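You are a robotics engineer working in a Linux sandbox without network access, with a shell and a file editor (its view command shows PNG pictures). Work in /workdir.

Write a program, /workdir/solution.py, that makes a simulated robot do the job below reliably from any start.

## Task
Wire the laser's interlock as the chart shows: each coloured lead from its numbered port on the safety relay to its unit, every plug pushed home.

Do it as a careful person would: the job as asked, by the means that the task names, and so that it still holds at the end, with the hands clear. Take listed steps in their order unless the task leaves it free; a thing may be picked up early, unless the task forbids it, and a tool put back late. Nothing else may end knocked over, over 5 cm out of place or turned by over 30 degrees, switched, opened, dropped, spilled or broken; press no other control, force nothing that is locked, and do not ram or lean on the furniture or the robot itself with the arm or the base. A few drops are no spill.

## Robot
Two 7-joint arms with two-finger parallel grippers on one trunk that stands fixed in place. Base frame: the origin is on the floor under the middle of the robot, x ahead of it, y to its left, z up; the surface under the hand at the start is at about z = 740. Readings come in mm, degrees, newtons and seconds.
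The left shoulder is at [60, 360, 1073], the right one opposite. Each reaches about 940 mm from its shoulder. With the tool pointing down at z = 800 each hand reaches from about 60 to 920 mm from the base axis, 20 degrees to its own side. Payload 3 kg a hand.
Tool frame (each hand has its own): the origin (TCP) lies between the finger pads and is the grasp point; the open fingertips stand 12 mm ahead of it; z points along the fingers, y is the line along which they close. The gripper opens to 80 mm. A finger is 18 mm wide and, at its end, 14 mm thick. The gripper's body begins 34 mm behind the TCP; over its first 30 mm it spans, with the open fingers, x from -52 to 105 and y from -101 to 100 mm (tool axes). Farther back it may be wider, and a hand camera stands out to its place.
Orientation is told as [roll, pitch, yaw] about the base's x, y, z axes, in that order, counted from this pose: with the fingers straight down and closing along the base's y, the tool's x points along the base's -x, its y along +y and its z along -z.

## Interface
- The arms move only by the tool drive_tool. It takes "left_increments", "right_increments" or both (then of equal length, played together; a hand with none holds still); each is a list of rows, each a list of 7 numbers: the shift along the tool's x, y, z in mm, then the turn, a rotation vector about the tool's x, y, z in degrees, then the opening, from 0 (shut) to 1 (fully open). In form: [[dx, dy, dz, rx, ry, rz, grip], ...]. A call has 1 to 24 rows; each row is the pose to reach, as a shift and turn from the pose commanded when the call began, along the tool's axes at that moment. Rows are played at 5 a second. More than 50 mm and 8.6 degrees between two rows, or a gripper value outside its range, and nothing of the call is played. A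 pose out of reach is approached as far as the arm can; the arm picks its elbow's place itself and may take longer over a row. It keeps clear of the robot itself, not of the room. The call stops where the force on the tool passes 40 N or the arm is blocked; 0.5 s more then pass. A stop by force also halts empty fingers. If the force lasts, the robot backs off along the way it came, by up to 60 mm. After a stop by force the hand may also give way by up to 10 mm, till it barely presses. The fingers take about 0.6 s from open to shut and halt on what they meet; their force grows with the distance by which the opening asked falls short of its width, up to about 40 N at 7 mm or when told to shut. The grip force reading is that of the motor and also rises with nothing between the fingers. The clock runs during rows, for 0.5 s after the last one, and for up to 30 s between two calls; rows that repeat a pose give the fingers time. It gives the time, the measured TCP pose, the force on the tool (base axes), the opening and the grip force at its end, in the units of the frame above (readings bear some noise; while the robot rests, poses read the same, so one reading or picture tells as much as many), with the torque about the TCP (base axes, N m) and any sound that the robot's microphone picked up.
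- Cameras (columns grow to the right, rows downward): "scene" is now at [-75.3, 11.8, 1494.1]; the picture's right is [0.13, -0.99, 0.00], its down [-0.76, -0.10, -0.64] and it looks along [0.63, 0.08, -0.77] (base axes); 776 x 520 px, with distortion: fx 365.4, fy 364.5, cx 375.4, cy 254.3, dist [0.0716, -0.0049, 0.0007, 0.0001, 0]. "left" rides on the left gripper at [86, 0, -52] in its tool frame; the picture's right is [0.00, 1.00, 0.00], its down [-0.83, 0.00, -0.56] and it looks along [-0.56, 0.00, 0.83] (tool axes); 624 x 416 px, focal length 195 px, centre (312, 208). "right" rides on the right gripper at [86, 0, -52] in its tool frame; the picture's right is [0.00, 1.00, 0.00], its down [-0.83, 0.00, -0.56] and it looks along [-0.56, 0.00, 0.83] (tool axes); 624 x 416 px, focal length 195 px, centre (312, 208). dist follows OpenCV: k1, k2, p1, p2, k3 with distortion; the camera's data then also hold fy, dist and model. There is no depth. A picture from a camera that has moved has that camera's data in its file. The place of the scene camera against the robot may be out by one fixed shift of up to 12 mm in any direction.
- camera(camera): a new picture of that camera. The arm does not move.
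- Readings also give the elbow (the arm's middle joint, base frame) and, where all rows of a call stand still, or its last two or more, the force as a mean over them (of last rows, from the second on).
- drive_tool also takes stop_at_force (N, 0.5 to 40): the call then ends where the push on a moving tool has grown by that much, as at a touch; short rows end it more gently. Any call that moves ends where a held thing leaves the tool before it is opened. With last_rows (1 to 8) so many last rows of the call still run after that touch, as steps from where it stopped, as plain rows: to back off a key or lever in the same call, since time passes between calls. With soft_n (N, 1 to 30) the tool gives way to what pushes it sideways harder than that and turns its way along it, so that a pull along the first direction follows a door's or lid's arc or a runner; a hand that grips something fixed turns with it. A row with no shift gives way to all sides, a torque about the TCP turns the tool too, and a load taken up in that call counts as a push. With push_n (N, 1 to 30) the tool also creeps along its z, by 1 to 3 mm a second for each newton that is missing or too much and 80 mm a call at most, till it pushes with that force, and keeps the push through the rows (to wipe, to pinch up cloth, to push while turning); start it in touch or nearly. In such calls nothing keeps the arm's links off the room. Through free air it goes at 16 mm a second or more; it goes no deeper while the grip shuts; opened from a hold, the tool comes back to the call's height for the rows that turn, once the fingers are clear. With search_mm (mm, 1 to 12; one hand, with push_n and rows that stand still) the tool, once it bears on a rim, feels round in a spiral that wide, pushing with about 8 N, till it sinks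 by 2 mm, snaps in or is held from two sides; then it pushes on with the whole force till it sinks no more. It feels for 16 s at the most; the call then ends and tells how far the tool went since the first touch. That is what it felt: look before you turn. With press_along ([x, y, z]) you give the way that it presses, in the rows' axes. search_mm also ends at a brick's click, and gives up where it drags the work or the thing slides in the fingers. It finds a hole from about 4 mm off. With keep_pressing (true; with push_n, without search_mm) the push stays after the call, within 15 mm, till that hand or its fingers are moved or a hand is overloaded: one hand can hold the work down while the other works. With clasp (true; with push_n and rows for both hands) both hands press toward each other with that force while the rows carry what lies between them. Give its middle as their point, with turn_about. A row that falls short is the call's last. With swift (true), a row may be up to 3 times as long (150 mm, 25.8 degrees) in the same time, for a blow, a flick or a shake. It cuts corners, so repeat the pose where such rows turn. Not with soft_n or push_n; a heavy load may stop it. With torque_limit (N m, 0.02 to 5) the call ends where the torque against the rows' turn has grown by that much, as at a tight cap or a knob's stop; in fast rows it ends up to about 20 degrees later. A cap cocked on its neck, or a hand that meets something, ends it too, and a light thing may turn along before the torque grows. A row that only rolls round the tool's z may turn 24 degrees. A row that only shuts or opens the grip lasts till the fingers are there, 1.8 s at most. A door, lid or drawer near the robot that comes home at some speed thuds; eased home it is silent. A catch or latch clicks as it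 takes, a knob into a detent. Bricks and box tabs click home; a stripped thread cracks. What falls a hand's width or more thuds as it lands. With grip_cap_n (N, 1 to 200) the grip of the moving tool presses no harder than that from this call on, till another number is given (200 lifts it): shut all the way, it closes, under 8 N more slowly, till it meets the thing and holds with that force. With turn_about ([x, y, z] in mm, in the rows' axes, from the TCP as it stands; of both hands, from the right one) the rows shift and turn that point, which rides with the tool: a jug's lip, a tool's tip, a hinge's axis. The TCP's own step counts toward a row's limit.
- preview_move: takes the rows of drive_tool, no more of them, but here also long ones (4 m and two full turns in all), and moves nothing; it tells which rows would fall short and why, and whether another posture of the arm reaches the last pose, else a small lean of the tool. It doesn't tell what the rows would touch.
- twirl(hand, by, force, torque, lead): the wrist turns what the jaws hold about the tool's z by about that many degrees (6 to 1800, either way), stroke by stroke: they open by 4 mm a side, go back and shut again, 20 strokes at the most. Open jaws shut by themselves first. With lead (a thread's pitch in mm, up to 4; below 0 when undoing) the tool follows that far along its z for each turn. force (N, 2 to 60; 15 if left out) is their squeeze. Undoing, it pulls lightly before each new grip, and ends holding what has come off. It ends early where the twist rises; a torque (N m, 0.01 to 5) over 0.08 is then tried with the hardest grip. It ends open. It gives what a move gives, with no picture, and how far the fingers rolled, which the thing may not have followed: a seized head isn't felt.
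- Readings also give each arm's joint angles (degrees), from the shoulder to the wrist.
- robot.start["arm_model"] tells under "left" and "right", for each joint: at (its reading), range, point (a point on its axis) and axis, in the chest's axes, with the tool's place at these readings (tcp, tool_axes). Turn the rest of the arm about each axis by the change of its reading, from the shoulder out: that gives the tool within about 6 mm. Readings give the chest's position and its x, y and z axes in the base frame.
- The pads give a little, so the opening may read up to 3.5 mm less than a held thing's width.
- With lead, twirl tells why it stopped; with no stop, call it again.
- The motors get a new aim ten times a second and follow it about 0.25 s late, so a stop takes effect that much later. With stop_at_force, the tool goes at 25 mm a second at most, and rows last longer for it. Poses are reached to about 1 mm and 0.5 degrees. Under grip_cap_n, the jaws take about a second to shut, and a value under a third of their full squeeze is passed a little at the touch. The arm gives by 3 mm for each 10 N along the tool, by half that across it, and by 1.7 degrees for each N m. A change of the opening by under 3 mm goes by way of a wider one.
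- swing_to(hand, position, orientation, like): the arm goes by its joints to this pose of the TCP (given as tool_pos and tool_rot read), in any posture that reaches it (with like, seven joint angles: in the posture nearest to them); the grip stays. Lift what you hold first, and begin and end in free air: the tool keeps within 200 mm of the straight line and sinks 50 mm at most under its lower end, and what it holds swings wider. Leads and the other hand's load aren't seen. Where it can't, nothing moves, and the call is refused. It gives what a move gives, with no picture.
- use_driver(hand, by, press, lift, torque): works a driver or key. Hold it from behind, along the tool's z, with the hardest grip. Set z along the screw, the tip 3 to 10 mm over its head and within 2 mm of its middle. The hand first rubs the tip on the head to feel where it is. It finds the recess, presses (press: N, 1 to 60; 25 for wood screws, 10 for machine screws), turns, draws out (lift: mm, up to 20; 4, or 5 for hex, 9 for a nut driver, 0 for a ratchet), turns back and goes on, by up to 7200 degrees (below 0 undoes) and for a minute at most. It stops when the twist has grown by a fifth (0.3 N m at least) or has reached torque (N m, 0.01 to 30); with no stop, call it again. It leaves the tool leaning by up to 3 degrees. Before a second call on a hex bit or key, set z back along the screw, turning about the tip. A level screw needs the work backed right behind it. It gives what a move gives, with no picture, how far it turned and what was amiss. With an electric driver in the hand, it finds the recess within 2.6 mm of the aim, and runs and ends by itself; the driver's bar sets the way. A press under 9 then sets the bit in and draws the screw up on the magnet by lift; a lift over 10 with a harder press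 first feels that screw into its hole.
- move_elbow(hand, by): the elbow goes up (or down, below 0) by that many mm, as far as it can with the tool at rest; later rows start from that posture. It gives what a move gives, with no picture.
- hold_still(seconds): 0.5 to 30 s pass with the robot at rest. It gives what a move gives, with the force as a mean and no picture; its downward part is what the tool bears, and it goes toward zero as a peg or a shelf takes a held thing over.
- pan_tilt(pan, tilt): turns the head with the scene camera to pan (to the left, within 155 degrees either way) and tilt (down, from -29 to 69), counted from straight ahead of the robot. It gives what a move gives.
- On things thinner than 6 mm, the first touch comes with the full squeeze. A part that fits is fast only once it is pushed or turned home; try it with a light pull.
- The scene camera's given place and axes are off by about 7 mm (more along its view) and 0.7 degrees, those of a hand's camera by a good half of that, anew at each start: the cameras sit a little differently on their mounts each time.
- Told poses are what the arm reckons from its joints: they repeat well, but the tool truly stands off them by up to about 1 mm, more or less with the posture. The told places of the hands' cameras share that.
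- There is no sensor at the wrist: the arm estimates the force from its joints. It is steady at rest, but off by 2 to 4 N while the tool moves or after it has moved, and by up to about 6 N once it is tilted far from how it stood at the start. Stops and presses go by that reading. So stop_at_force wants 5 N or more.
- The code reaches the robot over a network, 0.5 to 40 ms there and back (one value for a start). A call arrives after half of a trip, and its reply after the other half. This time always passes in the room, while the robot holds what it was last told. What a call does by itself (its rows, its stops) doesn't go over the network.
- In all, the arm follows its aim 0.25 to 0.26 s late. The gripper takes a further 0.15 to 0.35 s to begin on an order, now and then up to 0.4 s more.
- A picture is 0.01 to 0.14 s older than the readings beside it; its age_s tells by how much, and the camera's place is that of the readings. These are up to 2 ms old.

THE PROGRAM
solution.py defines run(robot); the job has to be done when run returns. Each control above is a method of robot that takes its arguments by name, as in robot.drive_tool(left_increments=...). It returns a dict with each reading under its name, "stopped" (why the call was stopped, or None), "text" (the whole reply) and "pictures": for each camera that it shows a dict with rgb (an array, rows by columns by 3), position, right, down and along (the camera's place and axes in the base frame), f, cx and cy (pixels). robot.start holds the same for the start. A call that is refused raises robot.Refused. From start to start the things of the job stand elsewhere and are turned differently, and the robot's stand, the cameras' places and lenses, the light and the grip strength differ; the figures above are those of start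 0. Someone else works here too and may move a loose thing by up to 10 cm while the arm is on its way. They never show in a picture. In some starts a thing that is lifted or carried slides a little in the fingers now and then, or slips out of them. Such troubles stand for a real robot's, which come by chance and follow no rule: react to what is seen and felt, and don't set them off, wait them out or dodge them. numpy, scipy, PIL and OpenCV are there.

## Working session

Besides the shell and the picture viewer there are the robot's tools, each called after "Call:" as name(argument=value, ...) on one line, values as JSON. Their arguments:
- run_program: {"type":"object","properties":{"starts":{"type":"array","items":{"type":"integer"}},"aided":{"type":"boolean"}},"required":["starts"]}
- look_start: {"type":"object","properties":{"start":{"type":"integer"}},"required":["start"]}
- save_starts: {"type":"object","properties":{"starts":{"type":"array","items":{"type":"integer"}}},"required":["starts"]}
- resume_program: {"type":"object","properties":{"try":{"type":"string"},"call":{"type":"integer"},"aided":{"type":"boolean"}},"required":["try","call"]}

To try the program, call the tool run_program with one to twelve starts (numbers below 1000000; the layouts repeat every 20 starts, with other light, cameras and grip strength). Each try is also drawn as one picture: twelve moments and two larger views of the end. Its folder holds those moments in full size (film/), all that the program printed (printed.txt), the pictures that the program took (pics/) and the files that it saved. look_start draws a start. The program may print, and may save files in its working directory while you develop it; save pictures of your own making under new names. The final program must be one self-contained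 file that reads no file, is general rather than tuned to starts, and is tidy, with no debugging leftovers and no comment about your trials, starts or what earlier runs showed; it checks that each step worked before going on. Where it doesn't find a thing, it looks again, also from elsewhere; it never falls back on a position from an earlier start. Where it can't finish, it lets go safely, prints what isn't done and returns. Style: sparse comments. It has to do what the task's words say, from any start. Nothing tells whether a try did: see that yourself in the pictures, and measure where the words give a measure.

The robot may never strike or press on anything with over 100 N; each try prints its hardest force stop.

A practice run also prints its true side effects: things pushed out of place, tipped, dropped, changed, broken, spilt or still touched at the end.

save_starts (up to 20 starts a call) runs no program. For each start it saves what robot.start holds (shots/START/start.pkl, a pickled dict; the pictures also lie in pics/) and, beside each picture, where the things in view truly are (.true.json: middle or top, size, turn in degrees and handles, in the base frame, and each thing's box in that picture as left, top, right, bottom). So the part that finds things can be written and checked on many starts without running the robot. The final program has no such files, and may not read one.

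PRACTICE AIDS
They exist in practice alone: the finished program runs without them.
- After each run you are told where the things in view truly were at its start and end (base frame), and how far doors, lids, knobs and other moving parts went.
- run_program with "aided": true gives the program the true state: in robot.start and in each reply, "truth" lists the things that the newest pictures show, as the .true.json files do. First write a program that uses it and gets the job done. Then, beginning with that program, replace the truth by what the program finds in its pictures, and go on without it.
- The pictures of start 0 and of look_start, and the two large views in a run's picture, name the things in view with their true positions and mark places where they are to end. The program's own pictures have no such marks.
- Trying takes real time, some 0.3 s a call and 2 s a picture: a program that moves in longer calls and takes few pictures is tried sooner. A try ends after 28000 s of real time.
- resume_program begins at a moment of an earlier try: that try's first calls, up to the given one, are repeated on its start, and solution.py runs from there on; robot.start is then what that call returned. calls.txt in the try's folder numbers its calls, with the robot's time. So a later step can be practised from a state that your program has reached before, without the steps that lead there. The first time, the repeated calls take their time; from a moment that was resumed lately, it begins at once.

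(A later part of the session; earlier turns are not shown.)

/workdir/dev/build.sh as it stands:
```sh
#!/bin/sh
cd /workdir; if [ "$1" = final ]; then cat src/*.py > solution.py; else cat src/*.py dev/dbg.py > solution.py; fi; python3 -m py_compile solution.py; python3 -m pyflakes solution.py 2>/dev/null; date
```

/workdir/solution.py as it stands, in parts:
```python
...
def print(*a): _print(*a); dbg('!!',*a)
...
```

Call:
run_program(starts=[43,9,16,19,5,12], aided=true)

```text
start 43: the program ran to its end; ended at 850 s after 550 calls; force stops 0; side effects: none; picture: runs/027_start43/film.png
truly, at the start (base frame, mm): green lead middle [524.0, -115.0, 743.0]; green plug middle [637.0, -55.0, 747.0], turned -90.0 degrees; green plug middle [637.0, -175.0, 747.0], turned -90.0 degrees; red lead middle [489.0, 181.0, 743.0]; red plug middle [587.0, 264.0, 747.0], turned -78.0 degrees; red plug middle [613.0, 147.0, 747.0], turned -78.0 degrees; orange lead middle [430.0, 325.0, 743.0]; orange plug middle [558.0, 331.0, 747.0], turned -115.0 degrees; orange plug middle [507.0, 222.0, 747.0], turned -115.0 degrees; white lead middle [546.0, -349.0, 743.0]; white plug middle [630.0, -252.0, 747.0], turned -69.0 degrees; white plug middle [673.0, -364.0, 747.0], turned -69.0 degrees; blue lead middle [534.0, 29.0, 743.0]; blue plug middle [640.0, 102.0, 747.0], turned -83.0 degrees; blue plug middle [654.0, -17.0, 747.0], turned -83.0 degrees; wiring chart middle [940.0, 85.0, 873.0], turned -79.0 degrees
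truly, at the end (base frame, mm): green lead middle [585.0, 42.0, 757.0]; green plug middle [679.0, 169.0, 780.0], turned -89.0 degrees; green plug middle [679.0, -75.0, 780.0], turned -90.0 degrees; red lead middle [581.0, 246.0, 759.0]; red plug middle [679.0, 360.0, 780.0], turned -90.0 degrees; red plug middle [679.0, 132.0, 780.0], turned -90.0 degrees; orange lead middle [588.0, -37.0, 760.0]; orange plug middle [679.0, 95.0, 780.0], turned -89.0 degrees; orange plug middle [679.0, -170.0, 779.0], turned -90.0 degrees; white lead middle [577.0, 162.0, 759.0]; white plug middle [679.0, 265.0, 779.0], turned -89.0 degrees; white plug middle [679.0, 58.0, 780.0], turned -90.0 degrees; blue lead middle [594.0, -121.0, 766.0]; blue plug middle [679.0, 21.0, 780.0], turned -90.0 degrees; blue plug middle [679.0, -264.0, 780.0], turned -91.0 degrees
no room for the fingers at the blue plug
All leads are wired as the chart shows.

start 9: the program ran to its end; ended at 878 s after 571 calls; force stops 0; side effects: none; picture: runs/027_start9/film.png
truly, at the start (base frame, mm): green lead middle [505.0, -135.0, 743.0]; green plug middle [614.0, -86.0, 747.0], turned -98.0 degrees; green plug middle [621.0, -195.0, 747.0], turned -90.0 degrees; red lead middle [539.0, 147.0, 743.0]; red plug middle [665.0, 185.0, 747.0], turned -101.0 degrees; red plug middle [636.0, 67.0, 747.0], turned -99.0 degrees; orange lead middle [544.0, 156.0, 745.0]; orange plug middle [625.0, 247.0, 747.0], turned -73.0 degrees; orange plug middle [677.0, 138.0, 747.0], turned -73.0 degrees; white lead middle [493.0, -305.0, 743.0]; white plug middle [606.0, -247.0, 747.0], turned -91.0 degrees; white plug middle [605.0, -367.0, 747.0], turned -91.0 degrees; blue lead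 middle [567.0, -114.0, 744.0]; blue plug middle [655.0, -20.0, 747.0], turned -71.0 degrees; blue plug middle [694.0, -134.0, 747.0], turned -71.0 degrees
truly, at the end (base frame, mm): green lead middle [635.0, -51.0, 757.0]; green plug middle [729.0, 69.0, 780.0], turned -90.0 degrees; green plug middle [730.0, -175.0, 780.0], turned -90.0 degrees; red lead middle [631.0, 148.0, 759.0]; red plug middle [729.0, 260.0, 779.0], turned -89.0 degrees; red plug middle [729.0, 32.0, 780.0], turned -90.0 degrees; orange lead middle [638.0, -137.0, 760.0]; orange plug middle [729.0, -5.0, 780.0], turned -90.0 degrees; orange plug middle [729.0, -269.0, 780.0], turned -91.0 degrees; white lead middle [626.0, 63.0, 759.0]; white plug middle [729.0, 166.0, 779.0], turned -91.0 degrees; white plug middle [729.0, -42.0, 779.0], turned -90.0 degrees; blue lead middle [645.0, -221.0, 764.0]; blue plug middle [729.0, -79.0, 780.0], turned -90.0 degrees; blue plug middle [730.0, -365.0, 780.0], turned -90.0 degrees
no room for the fingers at the red plug
All leads are wired as the chart shows.

start 16: the program ran to its end; ended at 804 s after 507 calls; force stops 0; side effects: none; picture: runs/027_start16/film.png
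truly, at the start (base frame, mm): green lead middle [519.0, -24.0, 742.0]; green plug middle [627.0, 46.0, 747.0], turned -85.0 degrees; green plug middle [637.0, -74.0, 747.0], turned -85.0 degrees; red lead middle [584.0, 220.0, 744.0]; red plug middle [698.0, 279.0, 747.0], turned -90.0 degrees; red plug middle [696.0, 158.0, 747.0], turned -91.0 degrees; orange lead middle [551.0, 409.0, 743.0]; orange plug middle [674.0, 445.0, 747.0], turned -102.0 degrees; orange plug middle [650.0, 327.0, 747.0], turned -102.0 degrees; white lead middle [615.0, -184.0, 743.0]; white plug middle [732.0, -132.0, 747.0], turned -94.0 degrees; white plug middle [724.0, -252.0, 747.0], turned -94.0 degrees; blue lead middle [622.0, 136.0, 743.0]; blue plug middle [729.0, 207.0, 747.0], turned -84.0 degrees; blue plug middle [741.0, 88.0, 747.0], turned -84.0 degrees
truly, at the end (base frame, mm): green lead middle [684.0, 47.0, 758.0]; green plug middle [779.0, 169.0, 780.0], turned -90.0 degrees; green plug middle [779.0, -74.0, 779.0], turned -91.0 degrees; red lead middle [680.0, 244.0, 759.0]; red plug middle [779.0, 360.0, 780.0], turned -90.0 degrees; red plug middle [779.0, 132.0, 780.0], turned -90.0 degrees; orange lead middle [688.0, -36.0, 760.0]; orange plug middle [779.0, 95.0, 780.0], turned -89.0 degrees; orange plug middle [779.0, -169.0, 780.0], turned -91.0 degrees; white lead middle [680.0, 169.0, 763.0]; white plug middle [779.0, 265.0, 780.0], turned -89.0 degrees; white plug middle [779.0, 58.0, 780.0], turned -90.0 degrees; blue lead middle [695.0, -121.0, 764.0]; blue plug middle [779.0, 21.0, 780.0], turned -90.0 degrees; blue plug middle [779.0, -265.0, 779.0], turned -90.0 degrees
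no room for the fingers at the white plug
All leads are wired as the chart shows.

start 19: the program ran to its end; ended at 822 s after 524 calls; force stops 0; side effects: none; picture: runs/027_start19/film.png
truly, at the start (base frame, mm): green lead middle [447.0, -49.0, 743.0]; green plug middle [562.0, 8.0, 747.0], turned -92.0 degrees; green plug middle [558.0, -112.0, 747.0], turned -92.0 degrees; red lead middle [431.0, 94.0, 745.0]; red plug middle [496.0, 205.0, 747.0], turned -55.0 degrees; red plug middle [556.0, 110.0, 747.0], turned -57.0 degrees; orange lead middle [368.0, 475.0, 742.0]; orange plug middle [496.0, 466.0, 747.0], turned -122.0 degrees; orange plug middle [433.0, 364.0, 747.0], turned -122.0 degrees; white lead middle [419.0, -204.0, 743.0]; white plug middle [547.0, -204.0, 747.0], turned -118.0 degrees; white plug middle [491.0, -310.0, 747.0], turned -118.0 degrees; blue lead middle [446.0, 135.0, 744.0]; blue plug middle [567.0, 173.0, 747.0], turned -100.0 degrees; blue plug middle [547.0, 55.0, 748.0], turned -103.0 degrees
truly, at the end (base frame, mm): green lead middle [534.0, 97.0, 758.0]; green plug middle [629.0, 219.0, 780.0], turned -90.0 degrees; green plug middle [629.0, -25.0, 780.0], turned -90.0 degrees; red lead middle [531.0, 296.0, 758.0]; red plug middle [629.0, 410.0, 780.0], turned -90.0 degrees; red plug middle [629.0, 182.0, 780.0], turned -90.0 degrees; orange lead middle [538.0, 13.0, 761.0]; orange plug middle [629.0, 145.0, 780.0], turned -90.0 degrees; orange plug middle [629.0, -120.0, 780.0], turned -90.0 degrees; white lead middle [527.0, 210.0, 759.0]; white plug middle [629.0, 315.0, 780.0], turned -90.0 degrees; white plug middle [629.0, 108.0, 780.0], turned -90.0 degrees; blue lead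 middle [548.0, -72.0, 758.0]; blue plug middle [629.0, 71.0, 780.0], turned -90.0 degrees; blue plug middle [630.0, -215.0, 780.0], turned -90.0 degrees
All leads are wired as the chart shows.

start 5: the program ran to its end; ended at 844 s after 551 calls; force stops 0; side effects: none; picture: runs/027_start5/film.png
truly, at the start (base frame, mm): green lead middle [416.0, -128.0, 742.0]; green plug middle [535.0, -72.0, 747.0], turned -91.0 degrees; green plug middle [522.0, -197.0, 747.0], turned -95.0 degrees; red lead middle [443.0, 53.0, 745.0]; red plug middle [573.0, 81.0, 747.0], turned -104.0 degrees; red plug middle [528.0, -47.0, 748.0], turned -113.0 degrees; orange lead middle [489.0, 239.0, 743.0]; orange plug middle [618.0, 239.0, 747.0], turned -118.0 degrees; orange plug middle [562.0, 133.0, 747.0], turned -118.0 degrees; white lead middle [439.0, -428.0, 743.0]; white plug middle [529.0, -338.0, 747.0], turned -73.0 degrees; white plug middle [564.0, -452.0, 747.0], turned -73.0 degrees; blue lead middle [499.0, -48.0, 744.0]; blue plug middle [609.0, 18.0, 747.0], turned -87.0 degrees; blue plug middle [615.0, -102.0, 747.0], turned -87.0 degrees
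truly, at the end (base frame, mm): green lead middle [584.0, -52.0, 758.0]; green plug middle [679.0, 69.0, 780.0], turned -90.0 degrees; green plug middle [680.0, -175.0, 780.0], turned -90.0 degrees; red lead middle [581.0, 145.0, 758.0]; red plug middle [679.0, 260.0, 780.0], turned -90.0 degrees; red plug middle [679.0, 32.0, 780.0], turned -90.0 degrees; orange lead middle [588.0, -133.0, 762.0]; orange plug middle [679.0, -5.0, 780.0], turned -90.0 degrees; orange plug middle [679.0, -270.0, 780.0], turned -90.0 degrees; white lead middle [577.0, 62.0, 758.0]; white plug middle [679.0, 165.0, 779.0], turned -89.0 degrees; white plug middle [679.0, -42.0, 780.0], turned -90.0 degrees; blue lead middle [596.0, -221.0, 761.0]; blue plug middle [679.0, -79.0, 780.0], turned -90.0 degrees; blue plug middle [679.0, -364.0, 779.0], turned -90.0 degrees
All leads are wired as the chart shows.

start 12: the program ran to its end; ended at 883 s after 595 calls; force stops 0; side effects: none; picture: runs/027_start12/film.png
truly, at the start (base frame, mm): green lead middle [401.0, -89.0, 743.0]; green plug middle [495.0, -3.0, 747.0], turned -76.0 degrees; green plug middle [525.0, -119.0, 747.0], turned -76.0 degrees; red lead middle [438.0, 251.0, 743.0]; red plug middle [540.0, 328.0, 747.0], turned -81.0 degrees; red plug middle [559.0, 210.0, 747.0], turned -81.0 degrees; orange lead middle [463.0, 447.0, 743.0]; orange plug middle [559.0, 532.0, 747.0], turned -76.0 degrees; orange plug middle [588.0, 416.0, 747.0], turned -76.0 degrees; white lead middle [395.0, -247.0, 743.0]; white plug middle [509.0, -188.0, 747.0], turned -91.0 degrees; white plug middle [507.0, -308.0, 747.0], turned -91.0 degrees; blue lead middle [444.0, 95.0, 743.0]; blue plug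 middle [552.0, 164.0, 747.0], turned -85.0 degrees; blue plug middle [562.0, 44.0, 747.0], turned -85.0 degrees; wiring chart middle [926.0, 39.0, 873.0], turned -86.0 degrees
truly, at the end (base frame, mm): green lead middle [534.0, 96.0, 759.0]; green plug middle [629.0, 219.0, 780.0], turned -90.0 degrees; green plug middle [629.0, -25.0, 780.0], turned -90.0 degrees; red lead middle [531.0, 296.0, 759.0]; red plug middle [629.0, 410.0, 780.0], turned -90.0 degrees; red plug middle [629.0, 182.0, 780.0], turned -90.0 degrees; orange lead middle [538.0, 13.0, 759.0]; orange plug middle [629.0, 145.0, 779.0], turned -90.0 degrees; orange plug middle [629.0, -119.0, 779.0], turned -91.0 degrees; white lead middle [526.0, 213.0, 759.0]; white plug middle [629.0, 315.0, 780.0], turned -90.0 degrees; white plug middle [629.0, 108.0, 779.0], turned -91.0 degrees; blue lead middle [545.0, -72.0, 764.0]; blue plug middle [629.0, 71.0, 779.0], turned -90.0 degrees; blue plug middle [630.0, -215.0, 780.0], turned -90.0 degrees
no room for the fingers at the white plug
All leads are wired as the chart shows.
```

```bash
cd /workdir; cp dev/solution_tidy.py solution.py; python3 dev/seatstat.py 027; grep -h " held " runs/027_*/dbg.txt | grep -v "left 0.0\|left -0.0" | cut -c1-140
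```

```text
61
027_start12/ 551 white z 11.3 rise -1.3 None held 2.5 ('13.8, -0.2, -7.4', 96) f P! p o All leads are wired as the chart shows
027_start16/ 83 red z 7.3 rise 0.0 90 held 0.2 ('1.2, -0.6, -8.8', 90) f P p o
027_start16/ 248 orange z 11.2 rise 2.5 94 held 0.2 ('10.1, 0.1, -9.5', 94) f P! p o
027_start16/ 462 blue z 11.6 rise 2.3 94 held 0.5 ('8. , 0. , -8.9', 92) f P! p o All leads are wired as the chart shows
027_start19/ 285 green z 11.5 rise -0.4 90 held -0.7 ('6.5, 0.7, -9.1', 90) f P! p o
027_start19/ 482 white z 11.8 rise 2.5 94 held 0.0 ('7.8, 0.1, -9.3', 91) f P! p o All leads are wired as the chart shows
027_start43/ 118 green z 9.1 rise -6.9 92 held -0.4 ('1.8, -0.5, -8.8', 91) f P! p o
027_start43/ 288 red z 7.3 rise 0.0 90 held -0.5 ('3.1, -1.2, -9.2', 90) f P p o
027_start43/ 409 blue z 11.0 rise 0.9 94 held 0.5 ('9.8, -0.3, -9.3', 93) f P! p o
027_start43/ 507 white z 12.1 rise 2.4 94 held 0.0 ('12.4, -1.4, -9.6', 93) f P! p o All leads are wired as the chart shows
027_start5/d 311 blue z 13.1 rise -2.0 89 held -0.5 ('10.4, -0.3, -10.8', 92) f P! p o
027_start5/d 411 white z 11.9 rise -1.0 93 held 3.9 ('11.1, 0.4, -8.7', 92) f P! p o
027_start5/d 507 orange z 12.9 rise -1.3 90 held -0.6 ('10.4, -0.5, -10.4', 91) f P! p o All leads are wired as the chart shows
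027_start9/d 210 orange z 11.8 rise 2.0 93 held -0.1 ('8.3, 0.3, -9.9', 92) f P! p o
027_start9/d 325 red z 12.8 rise 3.2 95 held -0.3 ('9.7, -0.5, -9.2', 94) f P! p o
027_start9/d 359 white z 7.3 rise 0.0 90 held 0.0 ('1.2, -0. , -10.4', 98) f P p o P! p o
027_start9/d 430 white z 12.5 rise 1.9 94 held 0.0 ('9.8, 0.5, -9.8', 91) f P! p o
027_start9/d 526 blue z 10.1 rise -1.5 89 held 0.2 ('4.1, -0.1, -9.5', 90) f P! p o All leads are wired as the chart shows
103  164    play l {'push_n': 12, 'search_mm': 4} [-21.2 265.4  49.1] F [-0.7  2.  -1.1] gap 13.4 ['the left tool went since the first touch
139  224    play l {'push_n': 12, 'search_mm': 4} [ -25.3 -168.7   45.4] F [-1.5  0.6 -1.5] gap 13.4 ['the left tool went since the first to
173  280    play l {'push_n': 12, 'search_mm': 4} [-23.2  75.7  48.9] F [-1.2  0.5 -1.5] gap 13.7 ['the left tool went since the first touch
267  423    held 0.2 back 42.5 left 1.2 truth (array([10.1,  0.1, -9.5]), 0.0, 94)
420  667    play l {'push_n': 12, 'search_mm': 4} [-26.1 -72.8  48.2] F [-1.4  0.7 -0.1] gap 13.7 ['the left tool went since the first touch
481  756    held 0.5 back 42.5 left 1.0 truth (array([ 8. ,  0. , -8.9]), 0.0, 92)
207  333    play l {'push_n': 12, 'search_mm': 4} [-23.9  37.9  50. ] F [2.1 1.3 0.2] gap 13.6 ['the left tool went since the first touch: [
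500  785    held 0.0 back 42.5 left 0.6 truth (array([ 7.8,  0.1, -9.3]), 0.0, 91)
239  370    play r {'push_n': 12, 'search_mm': 4} [ -29.6 -265.1   48.4] F [ 1.7  0.6 -1. ] gap 13.6 ['the right tool went since the first t
310  482    play l {'push_n': 12, 'search_mm': 4} [-23.7  37.6  48.8] F [-1.1  0.   1.6] gap 13.6 ['the left tool went since the first touch
348  551    play l {'push_n': 12, 'search_mm': 4} [-25.8 -73.7  48.6] F [-1.7 -0.7 -1.5] gap 13.8 ['the left tool went since the first touch
427  664    held 0.5 back 42.5 left 0.7 truth (array([ 9.8, -0.3, -9.3]), 0.0, 93)
525  812    held 0.0 back 42.5 left 0.8 truth (array([12.4, -1.4, -9.6]), 0.0, 93)
368  562    play r {'push_n': 12, 'search_mm': 4} [-25.9 169.1  47.3] F [-2.9  1.5 -1.7] gap 13.3 ['the right tool went since the first touc
432  661    play l {'push_n': 12, 'search_mm': 4} [-34.4 -38.5  49.9] F [ 1.3 -1.3  1. ] gap 12.9 ['the left tool went since the first touch
344  523    held -0.3 back 42.5 left 1.6 truth (array([ 9.7, -0.5, -9.2]), 1.0, 94)
384  590    play r {'push_n': 12, 'search_mm': 4} [-28.4 170.   46.5] F [-2.4  1.7 -2.7] gap 13.3 ['the right tool went since the first touc
449  686    held 0.0 back 42.5 left 0.1 truth (array([ 9.8,  0.5, -9.8]), 0.0, 91)
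```

```bash
cd /workdir; dev/build.sh final; cmp solution.py dev/solution_tidy.py && md5sum solution.py; grep -n -i "dbg\|truth\|pickle\|open(\|debug\|trial" solution.py; grep -n "#" solution.py
```

```text
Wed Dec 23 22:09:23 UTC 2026
e17e1fbd2a35d32721095d3634940014  solution.py
14:# The parts, in mm. A plug's steps are (from, to, radius), counted from its tip; hues are (middle, spread, strength).
26:# The robot.
38:# Where the hands look from, relative to the relay and the row of boxes.
45:# Moves and their costs. A depth is a distance from the boxes' face toward the robot.
683:    least = 0.64 if colour == "white" else 0.7  # a white plug's shaded side looks like the bench
1252:        # The hand tips with the plug, as far as the bench behind it and the boxes ahead of it allow.
```

Call:
run_program(starts=[107,108,109,110,111,112,113,114,115,116])

```text
start 107: the program ran to its end; ended at 737 s after 461 calls; force stops 0; side effects: none; picture: runs/028_start107/film.png
truly, at the start (base frame, mm): green lead middle [599.0, -100.0, 745.0]; green plug middle [692.0, -15.0, 747.0], turned -75.0 degrees; green plug middle [725.0, -130.0, 747.0], turned -77.0 degrees; red lead middle [567.0, 225.0, 743.0]; red plug middle [654.0, 321.0, 747.0], turned -73.0 degrees; red plug middle [692.0, 205.0, 747.0], turned -69.0 degrees; orange lead middle [515.0, 352.0, 742.0]; orange plug middle [649.0, 385.0, 747.0], turned -102.0 degrees; orange plug middle [594.0, 244.0, 748.0], turned -117.0 degrees; white lead middle [595.0, -147.0, 743.0]; white plug middle [695.0, -67.0, 747.0], turned -79.0 degrees; white plug middle [718.0, -185.0, 747.0], turned -79.0 degrees; blue lead middle [600.0, 79.0, 743.0]; blue plug middle [708.0, 148.0, 747.0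], turned -85.0 degrees; blue plug middle [718.0, 28.0, 747.0], turned -85.0 degrees
truly, at the end (base frame, mm): green lead middle [684.0, 97.0, 760.0]; green plug middle [779.0, 219.0, 780.0], turned -90.0 degrees; green plug middle [779.0, -25.0, 780.0], turned -90.0 degrees; red lead middle [681.0, 296.0, 759.0]; red plug middle [779.0, 410.0, 780.0], turned -90.0 degrees; red plug middle [779.0, 182.0, 780.0], turned -90.0 degrees; orange lead middle [688.0, 14.0, 762.0]; orange plug middle [779.0, 145.0, 780.0], turned -90.0 degrees; orange plug middle [779.0, -120.0, 780.0], turned -90.0 degrees; white lead middle [677.0, 213.0, 758.0]; white plug middle [779.0, 315.0, 780.0], turned -90.0 degrees; white plug middle [779.0, 108.0, 780.0], turned -90.0 degrees; blue lead middle [697.0, -73.0, 759.0]; blue plug middle [779.0, 71.0, 780.0], turned -90.0 degrees; blue plug middle [779.0, -215.0, 780.0], turned -90.0 degrees
All leads are wired as the chart shows.

start 108: the program ran to its end; ended at 673 s after 437 calls; force stops 0; side effects: none; picture: runs/028_start108/film.png
truly, at the start (base frame, mm): green lead middle [476.0, -195.0, 743.0]; green plug middle [564.0, -99.0, 747.0], turned -70.0 degrees; green plug middle [602.0, -217.0, 747.0], turned -72.0 degrees; red lead middle [497.0, 178.0, 743.0]; red plug middle [617.0, 223.0, 747.0], turned -97.0 degrees; red plug middle [602.0, 104.0, 747.0], turned -97.0 degrees; orange lead middle [519.0, 332.0, 743.0]; orange plug middle [621.0, 409.0, 747.0], turned -81.0 degrees; orange plug middle [640.0, 291.0, 747.0], turned -81.0 degrees; white lead middle [491.0, -358.0, 743.0]; white plug middle [600.0, -290.0, 747.0], turned -86.0 degrees; white plug middle [608.0,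 -409.0, 747.0], turned -86.0 degrees; blue lead middle [529.0, -54.0, 743.0]; blue plug middle [644.0, 4.0, 747.0], turned -92.0 degrees; blue plug middle [641.0, -116.0, 747.0], turned -91.0 degrees
truly, at the end (base frame, mm): green lead middle [584.0, -3.0, 759.0]; green plug middle [679.0, 119.0, 780.0], turned -90.0 degrees; green plug middle [679.0, -125.0, 780.0], turned -90.0 degrees; red lead middle [581.0, 195.0, 759.0]; red plug middle [679.0, 310.0, 780.0], turned -90.0 degrees; red plug middle [679.0, 82.0, 780.0], turned -90.0 degrees; orange lead middle [588.0, -87.0, 762.0]; orange plug middle [679.0, 45.0, 780.0], turned -90.0 degrees; orange plug middle [679.0, -220.0, 780.0], turned -90.0 degrees; white lead middle [576.0, 110.0, 760.0]; white plug middle [679.0, 215.0, 780.0], turned -90.0 degrees; white plug middle [679.0, 8.0, 779.0], turned -90.0 degrees; blue lead middle [597.0, -172.0, 759.0]; blue plug middle [679.0, -29.0, 780.0], turned -90.0 degrees; blue plug middle [679.0, -315.0, 780.0], turned -90.0 degrees
All leads are wired as the chart shows.

start 109: the program ran to its end; ended at 687 s after 433 calls; force stops 0; side effects: none; picture: runs/028_start109/film.png
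truly, at the start (base frame, mm): green lead middle [505.0, -135.0, 743.0]; green plug middle [614.0, -86.0, 747.0], turned -98.0 degrees; green plug middle [621.0, -195.0, 747.0], turned -90.0 degrees; red lead middle [539.0, 146.0, 743.0]; red plug middle [665.0, 185.0, 747.0], turned -101.0 degrees; red plug middle [636.0, 67.0, 747.0], turned -99.0 degrees; orange lead middle [544.0, 156.0, 745.0]; orange plug middle [626.0, 246.0, 747.0], turned -73.0 degrees; orange plug middle [677.0, 137.0, 747.0], turned -73.0 degrees; white lead middle [493.0, -306.0, 743.0]; white plug middle [606.0, -247.0, 747.0], turned -91.0 degrees; white plug middle [605.0, -367.0, 747.0], turned -91.0 degrees; blue lead middle [567.0, -114.0, 744.0]; blue plug middle [655.0, -21.0, 747.0], turned -71.0 degrees; blue plug middle [694.0, -134.0, 747.0], turned -71.0 degrees
truly, at the end (base frame, mm): green lead middle [634.0, -53.0, 758.0]; green plug middle [729.0, 69.0, 780.0], turned -90.0 degrees; green plug middle [729.0, -175.0, 780.0], turned -90.0 degrees; red lead middle [630.0, 144.0, 760.0]; red plug middle [729.0, 260.0, 780.0], turned -90.0 degrees; red plug middle [729.0, 32.0, 780.0], turned -90.0 degrees; orange lead middle [638.0, -137.0, 760.0]; orange plug middle [729.0, -5.0, 780.0], turned -90.0 degrees; orange plug middle [729.0, -270.0, 779.0], turned -90.0 degrees; white lead middle [626.0, 63.0, 761.0]; white plug middle [729.0, 165.0, 780.0], turned -90.0 degrees; white plug middle [729.0, -42.0, 780.0], turned -90.0 degrees; blue lead middle [645.0, -221.0, 765.0]; blue plug middle [729.0, -79.0, 780.0], turned -90.0 degrees; blue plug middle [729.0, -365.0, 780.0], turned -91.0 degrees
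All leads are wired as the chart shows.

start 110: the program ran to its end; ended at 725 s after 458 calls; force stops 0; side effects: none; picture: runs/028_start110/film.png
truly, at the start (base frame, mm): green lead middle [487.0, 49.0, 745.0]; green plug middle [624.0, 28.0, 747.0], turned -121.0 degrees; green plug middle [539.0, -49.0, 747.0], turned -115.0 degrees; red lead middle [511.0, 207.0, 743.0]; red plug middle [625.0, 266.0, 747.0], turned -90.0 degrees; red plug middle [624.0, 146.0, 747.0], turned -90.0 degrees; orange lead middle [483.0, 402.0, 743.0]; orange plug middle [602.0, 450.0, 747.0], turned -96.0 degrees; orange plug middle [589.0, 330.0, 747.0], turned -96.0 degrees; white lead middle [524.0, -288.0, 743.0]; white plug middle [640.0, -232.0, 747.0], turned -92.0 degrees; white plug middle [635.0, -352.0, 747.0], turned -92.0 degrees; blue lead middle [511.0, 50.0, 743.0]; blue plug middle [627.0, 111.0, 747.0], turned -91.0 degrees; blue plug middle [621.0, -10.0, 747.0], turned -89.0 degrees
truly, at the end (base frame, mm): green lead middle [584.0, 47.0, 758.0]; green plug middle [679.0, 169.0, 780.0], turned -90.0 degrees; green plug middle [679.0, -75.0, 780.0], turned -90.0 degrees; red lead middle [581.0, 246.0, 758.0]; red plug middle [679.0, 360.0, 780.0], turned -90.0 degrees; red plug middle [679.0, 132.0, 780.0], turned -90.0 degrees; orange lead middle [588.0, -36.0, 760.0]; orange plug middle [679.0, 95.0, 780.0], turned -90.0 degrees; orange plug middle [679.0, -170.0, 779.0], turned -90.0 degrees; white lead middle [577.0, 160.0, 759.0]; white plug middle [679.0, 265.0, 780.0], turned -90.0 degrees; white plug middle [679.0, 58.0, 780.0], turned -91.0 degrees; blue lead middle [596.0, -121.0, 759.0]; blue plug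 middle [679.0, 21.0, 780.0], turned -90.0 degrees; blue plug middle [679.0, -264.0, 780.0], turned -92.0 degrees
no room for the fingers at the orange plug
All leads are wired as the chart shows.

start 111: the program ran to its end; ended at 749 s after 476 calls; force stops 0; side effects: none; picture: runs/028_start111/film.png
truly, at the start (base frame, mm): green lead middle [424.0, -22.0, 742.0]; green plug middle [542.0, 30.0, 747.0], turned -93.0 degrees; green plug middle [531.0, -92.0, 748.0], turned -95.0 degrees; red lead middle [475.0, 161.0, 743.0]; red plug middle [587.0, 223.0, 747.0], turned -89.0 degrees; red plug middle [590.0, 103.0, 747.0], turned -89.0 degrees; orange lead middle [443.0, 316.0, 743.0]; orange plug middle [544.0, 396.0, 747.0], turned -79.0 degrees; orange plug middle [566.0, 278.0, 747.0], turned -79.0 degrees; white lead middle [487.0, -328.0, 743.0]; white plug middle [599.0, -267.0, 747.0], turned -90.0 degrees; white plug middle [600.0, -387.0, 747.0], turned -90.0 degrees; blue lead middle [525.0, -45.0, 743.0]; blue plug middle [632.0, 27.0, 747.0], turned -83.0 degrees; blue plug middle [644.0, -93.0, 747.0], turned -84.0 degrees
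truly, at the end (base frame, mm): green lead middle [584.0, -3.0, 758.0]; green plug middle [679.0, 119.0, 780.0], turned -90.0 degrees; green plug middle [679.0, -125.0, 780.0], turned -90.0 degrees; red lead middle [581.0, 195.0, 758.0]; red plug middle [679.0, 310.0, 780.0], turned -90.0 degrees; red plug middle [679.0, 82.0, 780.0], turned -90.0 degrees; orange lead middle [588.0, -86.0, 761.0]; orange plug middle [679.0, 45.0, 780.0], turned -90.0 degrees; orange plug middle [679.0, -220.0, 780.0], turned -90.0 degrees; white lead middle [577.0, 111.0, 759.0]; white plug middle [679.0, 215.0, 780.0], turned -90.0 degrees; white plug middle [679.0, 8.0, 780.0], turned -90.0 degrees; blue lead middle [598.0, -175.0, 758.0]; blue plug middle [680.0, -29.0, 780.0], turned -90.0 degrees; blue plug middle [680.0, -315.0, 780.0], turned -90.0 degrees
no room for the fingers at the green plug
no room for the fingers at the orange plug
All leads are wired as the chart shows.

start 112: the program ran to its end; ended at 683 s after 443 calls; force stops 0; side effects: none; picture: runs/028_start112/film.png
truly, at the start (base frame, mm): green lead middle [401.0, -89.0, 743.0]; green plug middle [495.0, -3.0, 747.0], turned -76.0 degrees; green plug middle [525.0, -119.0, 747.0], turned -76.0 degrees; red lead middle [438.0, 251.0, 743.0]; red plug middle [540.0, 328.0, 747.0], turned -81.0 degrees; red plug middle [559.0, 210.0, 747.0], turned -81.0 degrees; orange lead middle [463.0, 447.0, 743.0]; orange plug middle [559.0, 532.0, 747.0], turned -76.0 degrees; orange plug middle [588.0, 416.0, 747.0], turned -76.0 degrees; white lead middle [395.0, -247.0, 743.0]; white plug middle [509.0, -188.0, 747.0], turned -91.0 degrees; white plug middle [507.0, -308.0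, 747.0], turned -91.0 degrees; blue lead middle [444.0, 95.0, 743.0]; blue plug middle [552.0, 164.0, 747.0], turned -85.0 degrees; blue plug middle [562.0, 44.0, 747.0], turned -85.0 degrees; wiring chart middle [926.0, 39.0, 873.0], turned -86.0 degrees
truly, at the end (base frame, mm): green lead middle [534.0, 98.0, 758.0]; green plug middle [629.0, 219.0, 780.0], turned -90.0 degrees; green plug middle [629.0, -24.0, 780.0], turned -91.0 degrees; red lead middle [530.0, 296.0, 759.0]; red plug middle [629.0, 410.0, 780.0], turned -90.0 degrees; red plug middle [629.0, 182.0, 779.0], turned -90.0 degrees; orange lead middle [539.0, 13.0, 760.0]; orange plug middle [629.0, 145.0, 779.0], turned -89.0 degrees; orange plug middle [629.0, -120.0, 780.0], turned -90.0 degrees; white lead middle [526.0, 213.0, 759.0]; white plug middle [629.0, 315.0, 780.0], turned -90.0 degrees; white plug middle [629.0, 108.0, 779.0], turned -90.0 degrees; blue lead middle [544.0, -72.0, 763.0]; blue plug middle [629.0, 71.0, 779.0], turned -89.0 degrees; blue plug middle [629.0, -214.0, 779.0], turned -91.0 degrees
All leads are wired as the chart shows.

start 113: the program ran to its end; ended at 721 s after 468 calls; force stops 0; side effects: none; picture: runs/028_start113/film.png
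truly, at the start (base frame, mm): green lead middle [461.0, -62.0, 743.0]; green plug middle [589.0, -58.0, 747.0], turned -116.0 degrees; green plug middle [536.0, -166.0, 747.0], turned -116.0 degrees; red lead middle [473.0, 218.0, 743.0]; red plug middle [580.0, 286.0, 747.0], turned -88.0 degrees; red plug middle [592.0, 166.0, 747.0], turned -86.0 degrees; orange lead middle [462.0, 316.0, 745.0]; orange plug middle [587.0, 333.0, 747.0], turned -110.0 degrees; orange plug middle [549.0, 220.0, 747.0], turned -112.0 degrees; white lead middle [520.0, -387.0, 743.0]; white plug middle [586.0, -277.0, 747.0], turned -59.0 degrees; white plug middle [647.0, -380.0, 747.0], turned -59.0 degrees; blue lead middle [465.0, 67.0, 743.0]; blue plug middle [582.0, 120.0, 747.0], turned -93.0 degrees; blue plug middle [575.0, 0.0, 747.0], turned -93.0 degrees
truly, at the end (base frame, mm): green lead middle [534.0, 47.0, 757.0]; green plug middle [629.0, 169.0, 780.0], turned -90.0 degrees; green plug middle [629.0, -75.0, 780.0], turned -90.0 degrees; red lead middle [531.0, 247.0, 759.0]; red plug middle [629.0, 360.0, 780.0], turned -90.0 degrees; red plug middle [629.0, 132.0, 780.0], turned -90.0 degrees; orange lead middle [538.0, -37.0, 760.0]; orange plug middle [629.0, 95.0, 780.0], turned -90.0 degrees; orange plug middle [629.0, -170.0, 779.0], turned -90.0 degrees; white lead middle [526.0, 162.0, 760.0]; white plug middle [629.0, 266.0, 780.0], turned -91.0 degrees; white plug middle [629.0, 58.0, 780.0], turned -90.0 degrees; blue lead middle [545.0, -122.0, 766.0]; blue plug middle [629.0, 21.0, 780.0], turned -90.0 degrees; blue plug middle [630.0, -265.0, 780.0], turned -90.0 degrees
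the left hand did not get through: it fell short
All leads are wired as the chart shows.

start 114: the program ran to its end; ended at 689 s after 437 calls; force stops 0; side effects: none; picture: runs/028_start114/film.png
truly, at the start (base frame, mm): green lead middle [440.0, -104.0, 743.0]; green plug middle [527.0, -11.0, 747.0], turned -75.0 degrees; green plug middle [567.0, -125.0, 747.0], turned -71.0 degrees; red lead middle [470.0, 148.0, 743.0]; red plug middle [567.0, 233.0, 747.0], turned -75.0 degrees; red plug middle [593.0, 116.0, 747.0], turned -79.0 degrees; orange lead middle [458.0, 381.0, 743.0]; orange plug middle [548.0, 473.0, 747.0], turned -73.0 degrees; orange plug middle [584.0, 358.0, 747.0], turned -73.0 degrees; white lead middle [369.0, -95.0, 742.0]; white plug middle [488.0, -88.0, 748.0], turned -119.0 degrees; white plug middle [458.0, -189.0, 747.0], turned -109.0 degrees; blue lead middle [473.0, 99.0, 744.0]; blue plug middle [590.0, 151.0, 747.0], turned -91.0 degrees; blue plug middle [582.0, 36.0, 747.0], turned -94.0 degrees
truly, at the end (base frame, mm): green lead middle [534.0, 98.0, 760.0]; green plug middle [629.0, 219.0, 780.0], turned -90.0 degrees; green plug middle [629.0, -25.0, 780.0], turned -90.0 degrees; red lead middle [531.0, 295.0, 758.0]; red plug middle [629.0, 410.0, 780.0], turned -90.0 degrees; red plug middle [629.0, 182.0, 780.0], turned -90.0 degrees; orange lead middle [538.0, 14.0, 763.0]; orange plug middle [629.0, 145.0, 780.0], turned -90.0 degrees; orange plug middle [629.0, -120.0, 780.0], turned -90.0 degrees; white lead middle [527.0, 212.0, 758.0]; white plug middle [629.0, 315.0, 780.0], turned -90.0 degrees; white plug middle [629.0, 108.0, 780.0], turned -90.0 degrees;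 blue lead middle [546.0, -72.0, 762.0]; blue plug middle [629.0, 71.0, 780.0], turned -90.0 degrees; blue plug middle [629.0, -215.0, 779.0], turned -90.0 degrees
All leads are wired as the chart shows.

start 115: the program ran to its end; ended at 701 s after 439 calls; force stops 0; side effects: none; picture: runs/028_start115/film.png
truly, at the start (base frame, mm): green lead middle [446.0, -69.0, 743.0]; green plug middle [559.0, -5.0, 747.0], turned -89.0 degrees; green plug middle [559.0, -125.0, 747.0], turned -89.0 degrees; red lead middle [496.0, 115.0, 743.0]; red plug middle [573.0, 216.0, 747.0], turned -69.0 degrees; red plug middle [630.0, 96.0, 747.0], turned -70.0 degrees; orange lead middle [513.0, 403.0, 743.0]; orange plug middle [620.0, 474.0, 747.0], turned -84.0 degrees; orange plug middle [631.0, 355.0, 747.0], turned -84.0 degrees; white lead middle [419.0, -169.0, 744.0]; white plug middle [511.0, -82.0, 747.0], turned -71.0 degrees; white plug middle [541.0, -180.0, 747.0], turned -68.0 degrees; blue lead middle [476.0, 105.0, 744.0]; blue plug middle [600.0, 138.0, 747.0], turned -100.0 degrees; blue plug middle [576.0, 38.0, 747.0], turned -95.0 degrees
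truly, at the end (base frame, mm): green lead middle [584.0, 97.0, 759.0]; green plug middle [679.0, 219.0, 780.0], turned -90.0 degrees; green plug middle [679.0, -25.0, 780.0], turned -90.0 degrees; red lead middle [581.0, 294.0, 758.0]; red plug middle [679.0, 410.0, 780.0], turned -90.0 degrees; red plug middle [679.0, 182.0, 780.0], turned -90.0 degrees; orange lead middle [588.0, 14.0, 765.0]; orange plug middle [679.0, 145.0, 780.0], turned -90.0 degrees; orange plug middle [680.0, -120.0, 780.0], turned -90.0 degrees; white lead middle [576.0, 211.0, 759.0]; white plug middle [679.0, 315.0, 779.0], turned -90.0 degrees; white plug middle [679.0, 108.0, 780.0], turned -90.0 degrees; blue lead middle [595.0, -71.0, 763.0]; blue plug middle [679.0, 71.0, 780.0], turned -90.0 degrees; blue plug middle [679.0, -215.0, 779.0], turned -90.0 degrees
All leads are wired as the chart shows.

start 116: the program ran to its end; ended at 638 s after 405 calls; force stops 0; side effects: none; picture: runs/028_start116/film.png
truly, at the start (base frame, mm): green lead middle [519.0, -24.0, 742.0]; green plug middle [627.0, 46.0, 747.0], turned -85.0 degrees; green plug middle [637.0, -74.0, 747.0], turned -85.0 degrees; red lead middle [584.0, 220.0, 744.0]; red plug middle [698.0, 279.0, 747.0], turned -90.0 degrees; red plug middle [696.0, 158.0, 747.0], turned -91.0 degrees; orange lead middle [551.0, 409.0, 743.0]; orange plug middle [674.0, 445.0, 747.0], turned -102.0 degrees; orange plug middle [650.0, 327.0, 747.0], turned -102.0 degrees; white lead middle [615.0, -184.0, 743.0]; white plug middle [732.0, -132.0, 747.0], turned -94.0 degrees; white plug middle [724.0, -252.0, 747.0], turned -94.0 degrees; blue lead middle [622.0, 136.0, 743.0]; blue plug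 middle [729.0, 207.0, 747.0], turned -84.0 degrees; blue plug middle [741.0, 88.0, 747.0], turned -84.0 degrees
truly, at the end (base frame, mm): green lead middle [684.0, 47.0, 758.0]; green plug middle [779.0, 169.0, 780.0], turned -90.0 degrees; green plug middle [779.0, -75.0, 780.0], turned -90.0 degrees; red lead middle [681.0, 245.0, 759.0]; red plug middle [779.0, 360.0, 780.0], turned -90.0 degrees; red plug middle [779.0, 132.0, 780.0], turned -90.0 degrees; orange lead middle [688.0, -38.0, 759.0]; orange plug middle [779.0, 95.0, 780.0], turned -89.0 degrees; orange plug middle [779.0, -169.0, 780.0], turned -91.0 degrees; white lead middle [676.0, 161.0, 760.0]; white plug middle [779.0, 265.0, 780.0], turned -90.0 degrees; white plug middle [779.0, 58.0, 780.0], turned -90.0 degrees; blue lead middle [695.0, -120.0, 764.0]; blue plug middle [779.0, 21.0, 780.0], turned -90.0 degrees; blue plug middle [779.0, -264.0, 780.0], turned -90.0 degrees
All leads are wired as the chart shows.
```

```bash
cd /workdir; md5sum solution.py runs/028_start113/solution.py; cat runs/028_start113/printed.txt; python3 - <<'E'
import json,glob,os
R='runs/028_start113/'
print(' '.join(os.path.basename(f)[:-5]+str([int(x) for x in json.load(open(f))['position']]).replace(' ','') for f in sorted(glob.glob(R+'pics/*.json')) if 'scene' not in f))
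E
```

```text
e17e1fbd2a35d32721095d3634940014  solution.py
e17e1fbd2a35d32721095d3634940014  runs/028_start113/solution.py
the left hand did not get through: it fell short
All leads are wired as the chart shows.
000_left[379,324,1138] 000_right[453,-128,1075] 009_left[459,34,1010] 015_left[452,210,971] 019_left[487,84,871] 022_left[481,211,845] 026_left[485,338,870] 035_right[453,-68,972] 038_right[487,-195,869] 042_right[482,-69,844] 045_right[487,58,871] 053_left[532,56,1077] 058_left[464,338,1013] 063_right[464,-244,1012] 071_left[490,165,917] 074_left[491,74,916] 078_left[472,127,821] 097_left[464,338,1014] 102_right[464,-243,1013] 109_left[492,-9,916] 113_left[491,-100,917] 116_left[489,-12,821] 127_left[485,169,799] 140_left[464,337,1013] 144_right[464,-241,1014] 152_left[428,85,917] 156_left[428,-4,916] 159_left[398,111,821] 166_left[486,-74,800] 178_left[463,337,1013] 183_right[464,-242,1013] 188_left[491,380,916] 191_left[491,290,917] 195_left[483,369,821] 205_left[485,95,800] 217_left[464,337,1013] 221_right[463,-240,1013] 227_left[468,30,915] 230_left[469,-60,917] 233_left[416,20,828] 241_left[487,-169,800] 253_left[464,338,1013] 257_right[463,-243,1014] 262_left[490,330,916] 266_left[492,240,917] 269_left[470,281,821] 279_left[485,360,800] 290_left[464,338,1013] 295_right[463,-243,1013] 300_left[417,257,917] 303_left[416,167,916] 306_left[395,291,822] 313_left[486,131,799] 324_left[463,338,1013] 329_right[464,-243,1013] 335_left[491,673,916] 338_left[491,582,916] 341_left[450,644,822] 352_left[485,20,799] 365_left[464,338,1013] 369_right[463,-241,1014] 376_left[429,-84,917] 379_left[430,-172,916] 382_left[402,-53,821] 388_left[486,-263,800] 400_left[464,338,1013] 404_right[464,-241,1015] 410_right[492,-336,917] 413_right[492,-426,916] 417_right[554,-434,821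] 426_right[487,58,800] 438_right[464,-242,1013] 442_left[464,338,1014] 448_left[440,237,917] 451_left[440,146,915] 454_left[389,128,822] 469_left[463,337,1013] 473_right[464,-240,1013] 479_right[427,199,917] 483_right[427,109,916] 486_right[389,76,822] 492_right[487,264,800] 506_left[536,265,955] 511_left[535,76,956] 517_right[537,-169,957]
```

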